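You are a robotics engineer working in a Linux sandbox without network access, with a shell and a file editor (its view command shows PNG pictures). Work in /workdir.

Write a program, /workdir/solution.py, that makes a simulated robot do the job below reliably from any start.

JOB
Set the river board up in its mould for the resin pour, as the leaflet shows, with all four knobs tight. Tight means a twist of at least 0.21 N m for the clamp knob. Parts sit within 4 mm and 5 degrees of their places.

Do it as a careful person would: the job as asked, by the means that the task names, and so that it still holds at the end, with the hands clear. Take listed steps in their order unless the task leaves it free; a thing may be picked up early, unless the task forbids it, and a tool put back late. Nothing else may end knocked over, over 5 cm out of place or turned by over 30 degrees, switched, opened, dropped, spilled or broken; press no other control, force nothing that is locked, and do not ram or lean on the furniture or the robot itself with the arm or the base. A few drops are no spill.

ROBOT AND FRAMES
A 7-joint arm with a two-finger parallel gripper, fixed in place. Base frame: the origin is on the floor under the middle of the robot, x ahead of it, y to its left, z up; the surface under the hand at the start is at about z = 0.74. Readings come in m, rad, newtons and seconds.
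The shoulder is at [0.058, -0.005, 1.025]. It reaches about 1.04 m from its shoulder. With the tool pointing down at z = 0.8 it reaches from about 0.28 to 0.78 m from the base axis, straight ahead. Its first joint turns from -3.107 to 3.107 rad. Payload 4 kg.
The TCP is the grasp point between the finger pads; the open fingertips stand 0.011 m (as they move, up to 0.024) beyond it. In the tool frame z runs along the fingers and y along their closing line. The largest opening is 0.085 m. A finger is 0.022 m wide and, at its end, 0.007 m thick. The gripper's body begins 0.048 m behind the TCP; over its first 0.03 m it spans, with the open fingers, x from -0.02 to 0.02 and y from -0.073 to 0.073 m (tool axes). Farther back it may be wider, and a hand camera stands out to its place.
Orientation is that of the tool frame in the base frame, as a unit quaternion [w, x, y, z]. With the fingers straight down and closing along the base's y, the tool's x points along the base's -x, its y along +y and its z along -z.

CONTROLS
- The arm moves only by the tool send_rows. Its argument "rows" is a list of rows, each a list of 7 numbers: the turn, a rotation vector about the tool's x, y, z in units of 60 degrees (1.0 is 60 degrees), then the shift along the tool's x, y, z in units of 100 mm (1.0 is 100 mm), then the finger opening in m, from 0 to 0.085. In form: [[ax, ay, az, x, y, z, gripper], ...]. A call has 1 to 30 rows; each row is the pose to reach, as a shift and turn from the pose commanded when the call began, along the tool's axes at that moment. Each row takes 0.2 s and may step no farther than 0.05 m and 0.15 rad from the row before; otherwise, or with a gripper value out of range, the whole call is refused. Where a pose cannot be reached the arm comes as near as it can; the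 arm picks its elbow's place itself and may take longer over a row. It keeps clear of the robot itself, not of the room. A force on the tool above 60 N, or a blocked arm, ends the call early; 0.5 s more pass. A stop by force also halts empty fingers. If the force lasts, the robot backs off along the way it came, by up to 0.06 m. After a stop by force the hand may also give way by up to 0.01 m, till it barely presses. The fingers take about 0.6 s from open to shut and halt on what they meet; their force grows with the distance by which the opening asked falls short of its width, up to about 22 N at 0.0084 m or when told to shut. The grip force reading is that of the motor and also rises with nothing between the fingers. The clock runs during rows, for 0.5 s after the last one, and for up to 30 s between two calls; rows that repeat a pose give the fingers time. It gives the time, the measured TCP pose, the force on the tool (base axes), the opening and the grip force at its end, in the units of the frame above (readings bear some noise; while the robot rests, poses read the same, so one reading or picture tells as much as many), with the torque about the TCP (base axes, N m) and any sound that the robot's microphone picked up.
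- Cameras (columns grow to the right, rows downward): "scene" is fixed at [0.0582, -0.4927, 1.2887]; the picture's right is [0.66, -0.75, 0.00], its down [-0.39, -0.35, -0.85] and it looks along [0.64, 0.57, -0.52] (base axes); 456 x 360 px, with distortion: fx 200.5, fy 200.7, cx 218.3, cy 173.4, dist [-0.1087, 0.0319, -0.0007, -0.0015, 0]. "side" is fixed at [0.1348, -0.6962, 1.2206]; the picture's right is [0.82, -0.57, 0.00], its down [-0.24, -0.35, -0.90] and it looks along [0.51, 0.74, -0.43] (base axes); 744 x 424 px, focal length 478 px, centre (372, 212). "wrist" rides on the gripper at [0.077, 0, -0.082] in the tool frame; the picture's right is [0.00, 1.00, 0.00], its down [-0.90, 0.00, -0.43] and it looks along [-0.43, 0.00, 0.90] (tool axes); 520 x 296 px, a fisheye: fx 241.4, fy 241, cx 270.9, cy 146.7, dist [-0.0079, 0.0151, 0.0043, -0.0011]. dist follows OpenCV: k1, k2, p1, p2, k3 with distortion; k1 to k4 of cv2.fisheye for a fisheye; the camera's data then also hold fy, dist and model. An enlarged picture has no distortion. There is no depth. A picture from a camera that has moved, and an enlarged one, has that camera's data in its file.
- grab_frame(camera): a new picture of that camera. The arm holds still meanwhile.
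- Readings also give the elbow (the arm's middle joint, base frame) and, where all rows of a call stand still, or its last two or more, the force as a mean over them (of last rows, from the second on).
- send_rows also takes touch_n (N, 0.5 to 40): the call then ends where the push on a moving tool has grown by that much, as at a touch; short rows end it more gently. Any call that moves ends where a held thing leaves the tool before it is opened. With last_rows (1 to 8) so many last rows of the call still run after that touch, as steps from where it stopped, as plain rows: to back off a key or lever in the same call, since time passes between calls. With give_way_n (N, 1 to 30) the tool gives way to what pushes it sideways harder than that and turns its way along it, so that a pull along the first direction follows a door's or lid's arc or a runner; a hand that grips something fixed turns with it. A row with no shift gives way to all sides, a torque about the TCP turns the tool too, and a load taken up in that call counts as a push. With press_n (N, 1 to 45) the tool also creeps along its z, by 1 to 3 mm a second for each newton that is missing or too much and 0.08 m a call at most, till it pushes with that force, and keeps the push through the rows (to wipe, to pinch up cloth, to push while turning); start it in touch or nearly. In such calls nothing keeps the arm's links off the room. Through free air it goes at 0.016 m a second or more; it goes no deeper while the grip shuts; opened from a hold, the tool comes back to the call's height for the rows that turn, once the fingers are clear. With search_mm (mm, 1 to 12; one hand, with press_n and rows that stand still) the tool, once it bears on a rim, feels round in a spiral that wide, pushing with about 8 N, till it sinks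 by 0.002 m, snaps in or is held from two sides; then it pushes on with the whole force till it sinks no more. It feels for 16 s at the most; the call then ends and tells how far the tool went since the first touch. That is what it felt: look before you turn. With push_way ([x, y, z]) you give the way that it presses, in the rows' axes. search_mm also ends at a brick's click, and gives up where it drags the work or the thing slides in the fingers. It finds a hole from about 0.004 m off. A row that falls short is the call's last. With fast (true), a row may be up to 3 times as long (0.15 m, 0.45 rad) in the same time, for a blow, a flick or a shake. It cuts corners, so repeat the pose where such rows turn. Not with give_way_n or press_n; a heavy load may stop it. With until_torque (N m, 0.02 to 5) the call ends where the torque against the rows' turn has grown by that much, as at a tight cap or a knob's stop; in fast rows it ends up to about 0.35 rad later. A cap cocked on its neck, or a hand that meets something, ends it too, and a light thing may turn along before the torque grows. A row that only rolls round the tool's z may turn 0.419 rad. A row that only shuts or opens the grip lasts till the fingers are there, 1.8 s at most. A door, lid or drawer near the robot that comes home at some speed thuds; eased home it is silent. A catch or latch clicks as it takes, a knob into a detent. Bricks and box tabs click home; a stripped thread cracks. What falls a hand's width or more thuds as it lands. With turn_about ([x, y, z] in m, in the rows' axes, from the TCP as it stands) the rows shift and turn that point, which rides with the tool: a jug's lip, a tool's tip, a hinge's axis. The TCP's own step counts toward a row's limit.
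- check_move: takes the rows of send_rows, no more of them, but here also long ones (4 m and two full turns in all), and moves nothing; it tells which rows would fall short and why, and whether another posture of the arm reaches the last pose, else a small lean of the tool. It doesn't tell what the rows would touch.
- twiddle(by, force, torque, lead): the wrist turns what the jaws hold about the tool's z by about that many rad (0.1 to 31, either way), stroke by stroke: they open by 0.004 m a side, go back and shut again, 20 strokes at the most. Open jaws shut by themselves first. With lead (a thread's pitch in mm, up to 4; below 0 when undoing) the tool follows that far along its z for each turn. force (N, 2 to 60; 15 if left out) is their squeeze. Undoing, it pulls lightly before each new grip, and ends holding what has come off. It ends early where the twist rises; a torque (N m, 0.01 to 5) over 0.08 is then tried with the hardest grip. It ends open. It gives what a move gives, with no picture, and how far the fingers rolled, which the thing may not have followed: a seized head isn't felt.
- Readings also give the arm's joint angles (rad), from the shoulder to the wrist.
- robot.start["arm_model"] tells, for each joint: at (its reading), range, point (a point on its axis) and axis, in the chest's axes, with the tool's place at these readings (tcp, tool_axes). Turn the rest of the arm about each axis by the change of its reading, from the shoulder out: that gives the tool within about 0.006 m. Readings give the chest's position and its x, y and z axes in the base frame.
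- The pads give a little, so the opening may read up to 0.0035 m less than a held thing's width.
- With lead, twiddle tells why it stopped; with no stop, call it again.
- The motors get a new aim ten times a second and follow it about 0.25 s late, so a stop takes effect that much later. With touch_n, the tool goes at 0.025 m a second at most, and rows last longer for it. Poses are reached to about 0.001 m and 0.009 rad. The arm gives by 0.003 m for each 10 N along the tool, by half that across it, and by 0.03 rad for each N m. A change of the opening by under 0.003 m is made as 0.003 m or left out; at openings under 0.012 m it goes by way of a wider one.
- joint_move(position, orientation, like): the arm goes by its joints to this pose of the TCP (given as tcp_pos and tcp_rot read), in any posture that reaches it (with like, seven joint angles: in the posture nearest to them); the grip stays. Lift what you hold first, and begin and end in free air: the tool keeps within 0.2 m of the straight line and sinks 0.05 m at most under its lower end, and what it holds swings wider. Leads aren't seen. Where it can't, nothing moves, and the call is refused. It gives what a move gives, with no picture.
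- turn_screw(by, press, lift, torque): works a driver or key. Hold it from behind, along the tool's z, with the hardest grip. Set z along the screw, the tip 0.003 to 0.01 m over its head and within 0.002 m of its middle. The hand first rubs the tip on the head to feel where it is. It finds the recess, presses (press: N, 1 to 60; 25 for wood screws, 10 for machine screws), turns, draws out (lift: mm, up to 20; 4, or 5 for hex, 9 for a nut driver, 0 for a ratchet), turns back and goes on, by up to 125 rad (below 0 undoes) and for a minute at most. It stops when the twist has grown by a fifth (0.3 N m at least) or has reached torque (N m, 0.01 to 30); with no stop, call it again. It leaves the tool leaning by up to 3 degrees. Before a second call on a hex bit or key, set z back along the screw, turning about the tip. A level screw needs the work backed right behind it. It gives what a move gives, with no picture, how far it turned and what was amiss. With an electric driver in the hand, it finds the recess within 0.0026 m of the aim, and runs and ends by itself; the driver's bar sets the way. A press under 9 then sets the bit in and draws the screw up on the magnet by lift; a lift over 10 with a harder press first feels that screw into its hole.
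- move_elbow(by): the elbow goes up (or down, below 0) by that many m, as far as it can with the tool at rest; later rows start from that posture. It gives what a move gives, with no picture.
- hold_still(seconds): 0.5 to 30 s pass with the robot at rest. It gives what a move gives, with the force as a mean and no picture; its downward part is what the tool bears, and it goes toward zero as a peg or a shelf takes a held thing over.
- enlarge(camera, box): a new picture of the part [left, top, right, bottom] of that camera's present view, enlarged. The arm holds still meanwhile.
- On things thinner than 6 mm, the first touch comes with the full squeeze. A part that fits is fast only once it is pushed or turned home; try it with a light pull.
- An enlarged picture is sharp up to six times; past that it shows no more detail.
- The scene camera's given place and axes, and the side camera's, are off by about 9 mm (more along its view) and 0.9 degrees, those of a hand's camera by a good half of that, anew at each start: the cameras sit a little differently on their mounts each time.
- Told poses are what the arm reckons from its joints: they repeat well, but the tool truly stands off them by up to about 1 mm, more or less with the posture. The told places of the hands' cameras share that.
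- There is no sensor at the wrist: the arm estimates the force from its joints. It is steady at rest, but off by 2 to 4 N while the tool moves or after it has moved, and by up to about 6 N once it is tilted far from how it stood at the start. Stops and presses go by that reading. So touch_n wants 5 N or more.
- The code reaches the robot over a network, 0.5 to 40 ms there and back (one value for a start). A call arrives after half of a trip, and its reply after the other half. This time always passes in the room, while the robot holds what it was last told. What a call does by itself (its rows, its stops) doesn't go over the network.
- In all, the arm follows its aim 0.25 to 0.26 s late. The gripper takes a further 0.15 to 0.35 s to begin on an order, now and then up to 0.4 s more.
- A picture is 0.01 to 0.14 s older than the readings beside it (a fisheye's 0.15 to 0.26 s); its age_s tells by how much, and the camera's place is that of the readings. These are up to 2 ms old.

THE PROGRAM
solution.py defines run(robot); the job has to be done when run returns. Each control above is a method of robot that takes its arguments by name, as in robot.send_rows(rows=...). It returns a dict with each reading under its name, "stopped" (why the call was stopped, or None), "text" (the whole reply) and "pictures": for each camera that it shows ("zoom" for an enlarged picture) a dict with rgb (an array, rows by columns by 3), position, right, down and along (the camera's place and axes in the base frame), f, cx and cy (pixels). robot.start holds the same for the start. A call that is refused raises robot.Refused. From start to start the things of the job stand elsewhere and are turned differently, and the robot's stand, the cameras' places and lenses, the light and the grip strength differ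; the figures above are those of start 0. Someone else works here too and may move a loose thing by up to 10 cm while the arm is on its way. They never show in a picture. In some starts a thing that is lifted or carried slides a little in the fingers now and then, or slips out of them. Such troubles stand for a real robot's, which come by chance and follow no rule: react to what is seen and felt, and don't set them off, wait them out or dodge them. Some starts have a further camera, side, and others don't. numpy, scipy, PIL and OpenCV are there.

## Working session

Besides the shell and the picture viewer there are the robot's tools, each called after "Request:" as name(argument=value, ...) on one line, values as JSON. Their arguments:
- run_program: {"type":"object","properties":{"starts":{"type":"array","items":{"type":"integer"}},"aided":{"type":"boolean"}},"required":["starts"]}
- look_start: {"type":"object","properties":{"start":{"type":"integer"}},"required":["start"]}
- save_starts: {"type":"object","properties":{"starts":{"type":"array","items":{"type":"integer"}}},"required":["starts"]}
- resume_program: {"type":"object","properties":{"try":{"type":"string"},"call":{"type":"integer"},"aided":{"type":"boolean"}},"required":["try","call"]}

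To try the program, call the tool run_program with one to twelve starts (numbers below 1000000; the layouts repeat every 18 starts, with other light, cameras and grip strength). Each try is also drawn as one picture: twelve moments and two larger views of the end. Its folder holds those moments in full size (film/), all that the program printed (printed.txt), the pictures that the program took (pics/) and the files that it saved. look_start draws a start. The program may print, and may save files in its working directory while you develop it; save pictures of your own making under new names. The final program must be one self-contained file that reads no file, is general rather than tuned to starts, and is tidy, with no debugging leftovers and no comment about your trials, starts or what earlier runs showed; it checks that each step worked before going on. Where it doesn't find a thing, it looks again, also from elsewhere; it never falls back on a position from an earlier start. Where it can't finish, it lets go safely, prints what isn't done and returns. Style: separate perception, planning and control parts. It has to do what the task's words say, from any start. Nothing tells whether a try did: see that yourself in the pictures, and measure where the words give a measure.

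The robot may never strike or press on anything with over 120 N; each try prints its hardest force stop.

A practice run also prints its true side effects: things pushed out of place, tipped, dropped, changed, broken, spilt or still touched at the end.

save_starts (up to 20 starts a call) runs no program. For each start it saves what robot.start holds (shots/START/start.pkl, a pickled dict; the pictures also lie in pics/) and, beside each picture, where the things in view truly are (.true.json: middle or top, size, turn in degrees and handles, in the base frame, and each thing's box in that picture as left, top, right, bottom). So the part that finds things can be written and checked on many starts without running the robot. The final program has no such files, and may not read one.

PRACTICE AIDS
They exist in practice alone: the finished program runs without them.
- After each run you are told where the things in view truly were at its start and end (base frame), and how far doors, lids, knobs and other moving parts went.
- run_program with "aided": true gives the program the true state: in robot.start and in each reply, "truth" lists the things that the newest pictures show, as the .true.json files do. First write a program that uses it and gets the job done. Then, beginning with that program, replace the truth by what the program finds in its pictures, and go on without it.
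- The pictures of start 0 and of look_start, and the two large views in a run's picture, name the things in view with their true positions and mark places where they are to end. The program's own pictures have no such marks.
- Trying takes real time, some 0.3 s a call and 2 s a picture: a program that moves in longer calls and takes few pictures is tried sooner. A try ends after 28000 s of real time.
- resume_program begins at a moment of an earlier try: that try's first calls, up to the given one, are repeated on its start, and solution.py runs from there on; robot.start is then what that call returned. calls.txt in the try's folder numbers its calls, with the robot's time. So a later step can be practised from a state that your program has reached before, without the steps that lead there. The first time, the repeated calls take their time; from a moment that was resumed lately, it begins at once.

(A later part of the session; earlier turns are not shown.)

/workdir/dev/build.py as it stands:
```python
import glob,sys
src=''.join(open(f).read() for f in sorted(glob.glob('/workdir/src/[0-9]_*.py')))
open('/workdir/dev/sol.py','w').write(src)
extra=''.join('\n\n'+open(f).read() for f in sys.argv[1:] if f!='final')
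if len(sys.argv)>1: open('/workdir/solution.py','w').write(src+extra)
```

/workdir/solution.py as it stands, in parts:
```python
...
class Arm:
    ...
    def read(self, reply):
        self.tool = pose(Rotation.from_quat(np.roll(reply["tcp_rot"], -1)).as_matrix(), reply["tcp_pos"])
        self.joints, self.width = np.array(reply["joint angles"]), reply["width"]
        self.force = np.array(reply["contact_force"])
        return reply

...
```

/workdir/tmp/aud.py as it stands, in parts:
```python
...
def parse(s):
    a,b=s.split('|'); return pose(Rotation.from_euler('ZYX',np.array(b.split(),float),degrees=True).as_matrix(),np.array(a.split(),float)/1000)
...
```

```bash
cd /workdir && cat src/6_control.py
```

```text
# ======================================================================================
# Control
# ======================================================================================

FAR_BOX, NEAR_BOX, FINGER_BOX = [140, 0, 400, 190], [110, 0, 430, 230], [130, 60, 410, 296]
SURVEY = ((-35, 0.47, 10), (-42, 0.66, 18), (-12, 0.66, 18), (18, 0.66, 18), (48, 0.66, 18), (45, 0.47, 10),
          (5, 0.47, 10))             # the camera's bearing, its distance from the robot and the tool's lean
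SURVEY_HEIGHT = 0.45
HOVER = 0.083                        # how high above the base plate a part is looked at before it goes in
KNOB_GRIP = 0.0185                   # the TCP's height over the middle of a knob that is being turned
TIGHT_TWIST, FIRM_TWIST = 0.21, 0.3  # N m: what counts as tight, and what the knobs are turned to


class Setback(Exception):
    """A step didn't go as planned."""


def line(start, end, step=0.045):
    """The poses of a straight move, in rows of that length."""
    distance, angle = apart(start, end)
    count = int(max(distance / step, angle / 0.12) - 1e-6) + 1
    return [blend(start, end, (i + 1) / count) for i in range(count)]


class Arm:
    """The robot's controls in terms of poses. aim is the pose that was last commanded."""

    def __init__(self, robot):
        self.robot, self.opening, self.offsets = robot, MAX_OPENING, []
        self.read(robot.start)
        self.aim = self.tool

    def read(self, reply):
        self.tool = pose(Rotation.from_quat(np.roll(reply["tcp_rot"], -1)).as_matrix(), reply["tcp_pos"])
        self.joints, self.width = np.array(reply["joint angles"]), reply["width"]
        self.force = np.array(reply["contact_force"])
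        return reply

    @property
    def is_flipped(self):
        """Whether the wrist has come to bend the other way than the planner reckons."""
        return self.joints[5] < 0

    def send(self, rows, **options):
        """Goes through poses that are a row apart. False if the arm was stopped or fell short."""
        for first in range(0, len(rows), 20):
            start, batch = self.aim, rows[first:first + 20]
            steps = [inverse(start) @ frame for frame in batch]
            numbers = [[*rotation_vector(step) / (60 * DEG), *step[:3, 3] * 10, self.opening] for step in steps]
            reply = self.read(self.robot.send_rows(rows=np.array(numbers).tolist(), **options))
            self.aim = batch[-1]
            off, turned = apart(self.aim, self.tool)
            if reply["stopped"] or off > 4 * MM or turned > 0.03:
                self.aim = self.tool
                if turned < 0.02:
                    way = unit(batch[-1][:3, 3] - start[:3, 3])
                    near = start[:3, 3] + way * ((self.tool[:3, 3] - start[:3, 3]) @ way)
                    if np.linalg.norm(near - self.tool[:3, 3]) < 3 * MM:
                        self.aim = pose(batch[-1][:3, :3], near)
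                return False
        return True

    def follow(self, path):
        """Goes along closely spaced poses in rows as long as are allowed."""
        rows = [self.aim]
        for frame, after in zip(path, path[1:] + [None]):
            if after is None or len(line(rows[-1], after)) > 1:
                rows += line(rows[-1], frame)
        return self.send(rows[1:])

    def go(self, end, step=0.045, **options):
        return self.send(line(self.aim, end, step), **options)

    def go_exactly(self, end):
        """Goes to a pose and takes out what it can of the error that the readings show."""
        if self.send(line(self.aim, end, 0.02) + [end]):
            off = np.abs(end[:3, 3] - self.tool[:3, 3]).max()
            if off > 0.8 * MM or np.abs(rotation_vector(inverse(self.tool) @ end)).max() > 0.007:
                self.aim = blend(end, self.tool, 0.6)
                self.send([end] * 2)

    def jump(self, end, posture):
        """Goes to a pose by the joints, which also puts the arm in that posture, if the robot can do that."""
        orientation = np.roll(Rotation.from_matrix(end[:3, :3]).as_quat(), 1)
        with contextlib.suppress(self.robot.Refused):
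            self.read(self.robot.joint_move(position=end[:3, 3].tolist(), orientation=orientation.tolist(),
                                            like=posture.tolist()))
            self.aim = end if apart(end, self.tool)[0] < 2 * MM else self.tool

    def raise_elbow(self):
        """The elbow drifts sideways from move to move; this brings it back up."""
        if abs(self.joints[2]) > 0.6:
            self.read(self.robot.move_elbow(by=0.2))

    def feel_in(self, force, reach):
        """Presses straight down and feels round for the way in."""
        self.send([self.aim] * 2, press_n=force, search_mm=reach, push_way=(-Z @ self.aim[:3, :3]).tolist())
        self.aim = self.tool

    def grip(self, opening):
        self.opening = opening
        self.send([self.aim])

    def twiddle(self, angle, torque, lead=0):
        """Turns what is between the fingers clockwise, and leaves them open. True if it met that torque."""
        reply = self.read(self.robot.twiddle(by=angle, force=22, torque=torque, **({"lead": lead} if lead else {})))
        self.aim, self.opening = self.tool, self.width
        return "torque asked" in (reply["stopped"] or "")

    def picture(self, box):
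        """A picture of the hand camera with the tool's pose. The camera's told pose gives that with
        less noise than the readings do, but for a fixed offset."""
        self.read(self.robot.hold_still(seconds=0.6))
        picture = self.robot.enlarge(camera="wrist", box=box)["pictures"]["zoom"]
        told = frame_of([picture[name] for name in ("right", "down", "along")], picture["position"])
        tool = told @ inverse(TOLD_MOUNT)
        self.offsets.append(carry(inverse(tool), self.tool[:3, 3]))
        return {**picture, "tool": tool @ shift(np.mean(self.offsets, 0))}


class Worker:
    """Looks at things, takes them and sets them down. held is the thing in the hand, in the tool's frame."""

    def __init__(self, robot):
        self.arm, self.scene = Arm(robot), Scene()
        self.planner, self.sight = Planner(robot.start, self.scene), self.scene.sight
        self.gains, self.held = None, None

    # Moving about

    def bodies(self):
        return hand(max(self.arm.width, self.arm.opening)) + ([self.held] if self.held else [])

    def check_hold(self):
        if self.held and self.arm.width < 4 * MM:
            raise Setback(f"the {self.held.kind.name} slipped out of the fingers")

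    def lift(self, height):
        self.arm.go(self.planner.arm.within_reach(shift(height * Z) @ self.arm.aim), touch_n=15)

    def unwind(self):
        """Lifts the hand high and brings the arm, which may have flipped its wrist, into the rest posture."""
        arm, kinematics = self.arm, self.planner.arm
        rest = kinematics.rest(arm.aim)
        self.lift(max((kinematics.stretch(rest) - kinematics.stretch(arm.aim))[2], 0.05))
        first, last = arm.joints, kinematics.solve(rest)[0]
        postures = np.linspace(first, last, int(np.abs(last - first)[:6].max() / 0.7) + 2)[1:]
        frames = [kinematics.forward(joints)[0] for joints in postures]
        obstacles = self.planner.obstacles()
        if all(obstacles.clearance(self.bodies(), frame, 0.05) >= 0.05 for frame in frames):
            for frame, joints in zip(frames, postures):
                arm.jump(frame, joints)

    def travel(self, end):
        """Goes to a pose; failing that, it tries from higher up and then from the rest posture."""
        arm, planner, obstacles = self.arm, self.planner, self.planner.obstacles()
        if not self.held:
            arm.raise_elbow()
        for attempt in range(3):
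            if attempt == 2 or arm.is_flipped:
                self.unwind()
            elif attempt:
                self.lift(0.05)
            trip = arm.aim, arm.joints[6], end, self.bodies(), obstacles
            path = planner.route(*trip) or planner.detour(*trip)
            arrived = path and arm.follow(path)
            self.check_hold()
            if arrived and (attempt or not arm.is_flipped):
                return
        raise Setback("the arm couldn't get there")

    # Looking

    def view(self, box=NEAR_BOX):
        return View(self.arm.picture(box), self.arm.width, self.gains)

    def look_at(self, target, distance, sides=(0,), heading=0):
        """Views of a place from above, shifted sideways by each of sides."""
        tools = self.planner.viewpoints(target, distance, heading, sides, self.bodies(), self.planner.obstacles())
        if tools is None:
            raise Setback("there is no way to look at that place")
        views = []
        for tool in tools:
            self.travel(tool)
            views.append(self.view(FAR_BOX))
        return views

    def survey(self, turn=0):
        """Views of the whole table, taken from a ring of places that is turned by that many degrees."""
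        pictures = []
        for bearing, distance, lean in SURVEY:
            ahead = spin((bearing + turn) * DEG * Z, self.planner.arm.shoulder * (1, 1, 0))
            tool = (ahead @ shift((distance, 0, TABLE_HEIGHT + SURVEY_HEIGHT)) @ DOWN @ spin(lean * DEG * Y)
                    @ shift(-TOLD_MOUNT[:3, 3]))
            self.travel(tool)
            pictures.append(self.arm.picture(FAR_BOX))
        self.gains = white_balance(pictures)
        return [View(picture, self.arm.width, self.gains) for picture in pictures]

    def explore(self):
        """Finds the base, calibrates the camera on it, and finds everything else."""
        scene = self.scene
        self.unwind()
        for turn in (0, 10, -10):
            views = self.survey(turn)
            scene.base, self.sight.mount = None, TOLD_MOUNT
            scene.search_fixtures(views)
            if scene.base:
                base_view, = self.look_at(scene.base.position, 0.33)
                ahead = unit(self.arm.aim[:3, 0] * (1, 1, 0))
                self.travel(shift(scene.base.position + 0.07 * ahead + 0.12 * Z) @ align(X, ahead) @ DOWN)
                scene.base = self.sight.calibrate(scene.base, base_view, self.view(FINGER_BOX))
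                if scene.base.quality > DOUBTFUL:
                    break
        else:
            raise Setback("the mould's base wasn't found")
        if scene.base.pose[:2, 1].sum() < 0:
            scene.base.pose = scene.base.pose @ HALF_TURN["z"]
        scene.search_fixtures(views)
        return views

    def inspect(self, thing, heading=0):
        """Measures a loose part from close by, and its neighbours with it."""
        views = self.look_at(thing.position, 0.2 + 0.75 * thing.shape.radius, (-0.04, 0.04), heading)
        self.scene.review(views, thing)
        return views

    def look_at_mould(self, heading=0):
        return self.look_at(self.scene.base.position + 0.03 * Z, 0.29, (-0.04, 0.04), heading)

    # Handling

    def pick(self, thing, pickup, views):
        arm, back = self.arm, shift(-STANDOFF * Z)
        arm.grip(pickup.opening)
        self.travel(thing.pose @ pickup.tool @ back)
        view, others = self.view(), self.scene.things(thing)
        doubt = (1.5 * MM, 1.5 * MM, 0.7 * MM, 0.005, 0.005, 0.01)
        close = self.sight.refine(thing.kind, thing.pose, [view], others, doubt)
        if close.quality < PLAUSIBLE or apart(close.pose, thing.pose)[0] > 4 * MM:
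            raise Setback(f"the {thing.kind.name} isn't where it was")
        thing.pose = self.sight.refine(thing.kind, close.pose, views + [view], others, doubt).pose
        tool = thing.pose @ pickup.tool
        arm.go(tool @ shift(-(pickup.grasp.bite + 0.008) * Z), 0.02)
        if not arm.go(tool, 0.004, touch_n=8) and apart(arm.tool, tool)[0] > 3 * MM:
            raise Setback(f"the fingers met something on their way to the {thing.kind.name}")
        arm.grip(0)
        if abs(arm.width + 1.5 * MM - pickup.grasp.width) > 5 * MM:
            raise Setback(f"the fingers didn't close on the {thing.kind.name}")
        self.scene.loose.remove(thing)
        miss = inverse(arm.tool) @ tool          # the pads take out all of it but for what lies in their plane
        miss = spin(rotation_vector(miss) * Y, miss[:3, 3] * (1, 0, 1))
        self.held = Thing(thing.shape, miss @ inverse(pickup.grasp.tool), thing.kind)
        bottom = thing.bottom
        rise = max(self.planner.obstacles().top_near(thing, 4 * MM), self.sight.table + 0.035, bottom) + 0.025 - bottom
        arm.go(self.planner.arm.within_reach(shift(rise * Z) @ arm.aim), 0.012)
        self.check_hold()

    def drag(self, thing, plan):
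        """Slides a thing along with the shut fingers pressing on its top."""
        arm = self.arm
        arm.grip(0)
        self.travel(shift(STANDOFF * Z) @ plan.tool)
        arm.go(shift(8 * MM * Z) @ plan.tool, 0.02)
        arm.go(shift(-6 * MM * Z) @ plan.tool, 2 * MM, touch_n=6)
        arm.send([arm.aim] * 2 + line(arm.aim, shift(plan.stroke) @ arm.aim, 7 * MM), press_n=8)
        thing.pose = shift((arm.tool - plan.tool)[:3, 3] * (1, 1, 0)) @ thing.pose
        arm.aim = arm.tool
        self.lift(STANDOFF)

    def measure_held(self, view):
        held = self.sight.in_hand(self.held, view)
        self.check_hold()
        if held.quality > PLAUSIBLE:
            self.held = held

    def tool_for(self, goal):
        """The tool's pose that brings the held thing to a goal, or to its like that needs the least turn."""
        kind, now = self.held.kind, self.arm.aim @ self.held.pose
        if kind.is_round and abs(goal[2, 2]) > 0.9:
            goal = pose(align(now[:3, 2], np.sign(now[2, 2]) * Z)[:3, :3] @ now[:3, :3], goal[:3, 3])
        return goal @ inverse(self.held.pose)

    def lower(self, tool, entry):
        """Feels its way down to a pose, slowly where the part enters and where it lands.
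        Returns how far above that pose it was stopped."""
        heights = [entry + 4 * MM, entry - 4 * MM, 3 * MM, -6 * MM] if entry > 8 * MM else [entry + 4 * MM, -6 * MM]
        marks = [shift(height * Z) @ tool for height in heights]
        self.arm.go_exactly(marks[0])
        self.check_hold()
        rows = [row for start, end, step in zip(marks, marks[1:], (2 * MM, 5 * MM, 2 * MM))
                for row in line(start, end, step)]
        self.arm.send(rows, touch_n=10)
        self.check_hold()
        return self.arm.tool[2, 3] - tool[2, 3]

    def release(self, opening):
        """Lets go and backs off. Returns the thing as it was left."""
        thing, self.held = self.held.moved(self.arm.tool), None
        self.arm.grip(opening)
        self.arm.go(self.arm.aim @ shift(-STANDOFF * Z), 0.015)
        return thing

    def set_down(self, goal, opening):
        """Leaves the held thing at a free place."""
        self.travel(shift(0.03 * Z) @ goal @ inverse(self.held.pose))
        self.measure_held(self.view())
        self.lower(self.tool_for(goal), 4 * MM)
        thing = self.release(opening)
        self.scene.loose.append(thing)
        return thing

    def put_aside(self):
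        """Sets the held thing down at a free place, the way up that it is."""
        thing = self.held.moved(self.arm.aim)
        spare = self.planner.spare_place(thing, inverse(self.held.pose), self.arm.width)
        if spare is None:
            raise Setback(f"there is no free place for the {thing.kind.name}")
        self.set_down(*spare)

    def let_go(self):
        """Lowers the held thing onto whatever is under it and leaves it there."""
        bottom = self.held.moved(self.arm.aim).bottom
        self.arm.go(shift((self.sight.table - bottom - 5 * MM) * Z) @ self.arm.aim, 5 * MM, touch_n=8)
        self.scene.loose.append(self.release(min(self.arm.width + 0.01, MAX_OPENING)))

    def insert(self, slot, transfer):
        """Brings the held part into its slot, up to where its stroke begins."""
        scene, seat = self.scene, 2.5 * MM
        like = inverse(scene.entry(slot)) @ transfer.goal
        for _ in range(4):
            goal = scene.entry(slot) @ like
            tool, hover = goal @ inverse(self.held.pose), shift(hover_height(slot) * Z)
            side = np.copysign(1, tool[:3, 1] @ (scene.base.position - goal[:3, 3])) * tool[:3, 1]
            self.travel(self.planner.arm.within_reach(shift(0.03 * side + 0.012 * Z) @ hover @ tool))
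            view = self.view()
            self.measure_held(view)
            scene.measure_guides(slot, [view], [self.held.moved(view.tool)])
            tool = self.tool_for(scene.entry(slot) @ like)
            if not self.planner.allows(tool, self.arm.width):
                raise Setback(f"the {slot.kind.name} has shifted too far in the fingers")
            self.arm.go(self.planner.arm.within_reach(hover @ tool))
            if self.lower(tool, slot.entry) > seat:
                self.arm.feel_in(10, 3)
                self.measure_held(self.view())
            if self.held.moved(self.arm.tool).top - Body(slot.kind.shape, goal).top < max(seat, min(slot.entry / 3, 0.01)):
                return
            self.arm.go(shift((hover @ tool - self.arm.aim)[2, 3] * Z) @ self.arm.aim, 0.012)
        raise Setback(f"the {slot.kind.name} didn't go in")

    def push_home(self, slot, slab):
        """Pushes a slab against its wall with the shut fingers in its middle notch."""
        side = np.sign(slot.stroke[1])
        floor = (PALE_NOTCH_FLOORS if slab.kind is PALE_SLAB else DARK_NOTCH_FLOORS)[1]
        notch = levelled(slab.pose) @ shift((0, side * (SLAB_BACK - floor - 15) * MM, 3 * MM + fingertip(0)))
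        tool = min((notch @ spin(yaw * DEG * Z) @ DOWN for yaw in (90, -90)),
                   key=lambda tool: abs(self.planner.arm.solve(tool)[0][6]))
        self.arm.grip(0)
        self.travel(shift(0.04 * Z) @ tool)
        self.arm.go_exactly(shift(0.012 * Z) @ tool)
        if self.arm.go(tool, 2 * MM, touch_n=8):
            way = side * self.scene.base.pose[:3, 1]
            gap = (self.scene.goal(slot)[:3, 3] - slab.position) @ way
            self.arm.go(shift((gap + 6.5 * MM) * way) @ tool, 2 * MM, touch_n=8)
            self.arm.go(shift(-3 * MM * way) @ self.arm.aim)
        self.arm.go(shift(0.05 * Z) @ self.arm.aim)

    def screw_down(self, slot, knob):
        """Runs a knob that sits on its stud down the thread and tightens it. True if it then
        holds against the twist that counts as tight."""
        arm, kinematics, place = self.arm, self.planner.arm, self.scene.goal(slot)[:3, 3]
        lean = kinematics.lean_to_reach(shift(place + (KNOB_GRIP + THREAD_LENGTH * MM) * Z) @ DOWN)
        options = [shift(place) @ lean @ spin(yaw * DEG * Z, KNOB_GRIP * Z) @ DOWN for yaw in range(0, 360, 30)]
        seated = min(options, key=lambda tool: abs(kinematics.solve(tool)[0][6]))
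        start = shift(np.clip(knob.position[2] - place[2], 0, THREAD_LENGTH * MM) * Z) @ seated
        arm.grip(knob.shape.size[0] + 0.012)
        self.travel(kinematics.within_reach(shift(0.03 * Z) @ start))
        arm.go_exactly(start)
        for _ in range(6):
            turns = ((arm.tool[2, 3] - seated[2, 3]) / MM + 3) / THREAD_PITCH
            if turns < 0.2 or arm.twiddle(min(turns * 2 * np.pi, 31), FIRM_TWIST, THREAD_PITCH):
                break
        arm.twiddle(1.2, 1.3 * FIRM_TWIST)
        tight = arm.twiddle(1, 1.1 * TIGHT_TWIST)
        arm.go(kinematics.within_reach(shift(STANDOFF * Z) @ arm.aim), 0.015)
        return tight


def hover_height(slot):
    """How far above where it is set down a part passes over the studs."""
    return HOVER - Body(slot.kind.shape, slot.pose).bottom
```

```bash
cd /workdir && python dev/build.py dev/hook.py && cat dev/hook.py && python -c "import ast;ast.parse(open('solution.py').read())" && wc solution.py
```

```text
import pickle as _pk, time as _tm, traceback as _tb, builtins as _bi
import warnings; warnings.simplefilter('ignore'); np.set_printoptions(precision=3, suppress=True, linewidth=250)
_real_run = run
_D = dict(pics=[], clock=0, n=0, depth=0, truth=None)
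def _v(T):
    return '(%.1f %.1f %.1f | %s)' % (*(T[:3, 3] * 1000), ' '.join('%.1f' % a for a in Rotation.from_matrix(T[:3, :3]).as_euler('ZYX', degrees=True)))
def _s(a):
    if type(a) is Body: return 'body'
    if isinstance(a, Thing): return f'{a.kind.name}{_v(a.pose)}q{a.quality:.2f}'
    if isinstance(a, np.ndarray): return _v(a) if a.shape == (4, 4) else str(a)
    if isinstance(a, Slot): return f'slot {a.kind.name}{(a.pose[:2,3]*1000).round()}'
    if isinstance(a, Kind): return a.name
    if isinstance(a, View): return f'v{getattr(a,"n","?")}'
    if isinstance(a, Pickup): return f'pickup[{_v(a.tool)} w{a.grasp.width*1000:.1f} b{a.grasp.bite*1000:.0f} o{a.opening*1000:.1f} c{a.cost:.2f}]'
    if isinstance(a, Drag): return f'drag[{_v(a.tool)} {(a.stroke*1000).round()}]'
    if isinstance(a, Transfer): return f'transfer[{_s(a.pickup)} goal{_v(a.goal)} o{a.opening*1000:.1f} c{a.cost:.2f}]'
    if isinstance(a, (list, tuple)): return '[' + ' '.join(_s(x) for x in a[:8]) + ']'
    if isinstance(a, float): return '%.4f' % a
    return str(a)[:200]
def _log(*a):
    print(f'{_D["n"]:4d} {_D["clock"]:6.1f}', ' ' * _D['depth'], *a, file=_D['f'], flush=True)
def _wrap(cls, name, enter=False):
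    f = getattr(cls, name)
    def g(self, *a, **k):
        t = _tm.process_time()
        if enter: _log('>', name, _s(a), k or '')
        _D['depth'] += 1
        try: r = f(self, *a, **k)
        except Setback as e:
            _D['depth'] -= 1; _log('!', name, e); raise
        _D['depth'] -= 1
        if (not enter or name in ('lower',)) and not (name == 'check_slot' and _D['n'] < 30 and r.quality < 0.3): _log('<', name, '' if enter or name in ('in_hand', 'calibrate') else _s(a[0]), '->', _s(r), '%.1fs' % (_tm.process_time() - t) if _tm.process_time() - t > 1 else '')
        return r
    setattr(cls, name, g)
class _Spy:
    def __init__(s, robot): s._r = robot; s.start = robot.start; s.Refused = robot.Refused
    def __getattr__(s, name):
        def f(**k):
            _D['n'] += 1
            r = getattr(s._r, name)(**k)
            _D['clock'] = r.get('clock', _D['clock']); _D['truth'] = r.get('truth', _D['truth'])
            if name not in ('hold_still', 'enlarge', 'check_move'):
                T = pose(Rotation.from_quat(np.roll(r['tcp_rot'], -1)).as_matrix(), r['tcp_pos'])
                _log('.', name, len(k.get('rows', [])), {a: b for a, b in k.items() if a not in ('rows', 'position', 'orientation', 'like', 'push_way')} or '', _v(T), 'w%.1f' % (r['width'] * 1000), 'F', np.round(r['contact_force'], 1), 'q', np.round(r['joint angles'], 1)[[2, 3, 5, 6]], (r['stopped'] or '').replace('the force on the tool changed by as much as was asked; the commanded pose now lies on the row\'s line, as far along as the tool got', 'TOUCH'), r['text'].replace('\n', ' | ') if name == 'twiddle' or 'search_mm' in k or 'sound' in r['text'].lower() or 'heard' in r['text'].lower() else '')
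            return r
        return f
_ap = Arm.picture
def _picture(self, box):
    p = _ap(self, box); p['n'] = _D['n']; _snap(p); return p
Arm.picture = _picture
def _snap(r):
    w = _D['job'].worker; sc = w.scene; p = dict(r)
    p['rgb'] = cv2.imencode('.png', p['rgb'][..., ::-1])[1]
    st = lambda t, tag: (tag, t.kind.name, t.pose.copy(), t.quality, float(t.shape.size[1]))
    _pk.dump(dict(start=_D.pop('start', None), n=_D['n'], pic=p, width=w.arm.width, gains=w.gains, mount=w.sight.mount, table=w.sight.table, top=w.sight.top, truth=r.get('truth'), joints=w.arm.joints,
                  things=[st(t, 'loose' if t in sc.loose else 'placed' if t in sc.placed.values() else 'fix') for t in sc.things()] + ([st(w.held, 'held')] if w.held else [])), _D['p']); _D['p'].flush()
_vi = View.__init__
def _vinit(self, picture, *a): _vi(self, picture, *a); self.n = picture.get('n')
View.__init__ = _vinit
for _c, _ns in ((Worker, 'unwind explore survey inspect look_at_mould pick drag insert set_down put_aside let_go lower push_home screw_down release'), (Job, 'fill recover retighten')):
    for _n in _ns.split(): _wrap(_c, _n, True)
for _c, _ns in ((Sight, 'calibrate in_hand search'), (Scene, 'find_at'), (Planner, 'transfer staging drag')):
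    for _n in _ns.split(): _wrap(_c, _n)
_mh = Worker.measure_held
def _measure_held(self, view):
    before = self.held.pose; _mh(self, view); d = self.held.pose @ inverse(before)
    _log('moved', *((self.held.position - before[:3, 3]) * 1000).round(1), *np.degrees(rotation_vector(d)).round(1), '%.2f' % self.held.quality)
Worker.measure_held = _measure_held
_rv = Scene.review
def _review(self, views, wanted=None):
    before = list(self.loose); t = _tm.process_time(); _rv(self, views, wanted)
    _log('review', _s(views), _s(wanted), 'gone', _s([b for b in before if b not in self.loose]), '%.1fs' % (_tm.process_time() - t))
Scene.review = _review
def run(robot):
    _D['f'] = open('log.txt', 'w'); _D['p'] = open('log.pkl', 'wb'); t0 = _tm.time()
    _D['start'] = {k: robot.start[k] for k in ('arm_model', 'chest axes', 'chest position')}
    _ji = Job.__init__
    def ji(self, r): _D['job'] = self; _ji(self, r)
    Job.__init__ = ji
    try: _real_run(_Spy(robot))
    except Exception: _log(_tb.format_exc()); print(_tb.format_exc()[-700:])
    print('placed', len(_D['job'].scene.placed), 'clock %.0f real %.0f cpu %.0f' % (_D['clock'], _tm.time() - t0, _tm.process_time()))
  2165  13654 113759 solution.py
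```

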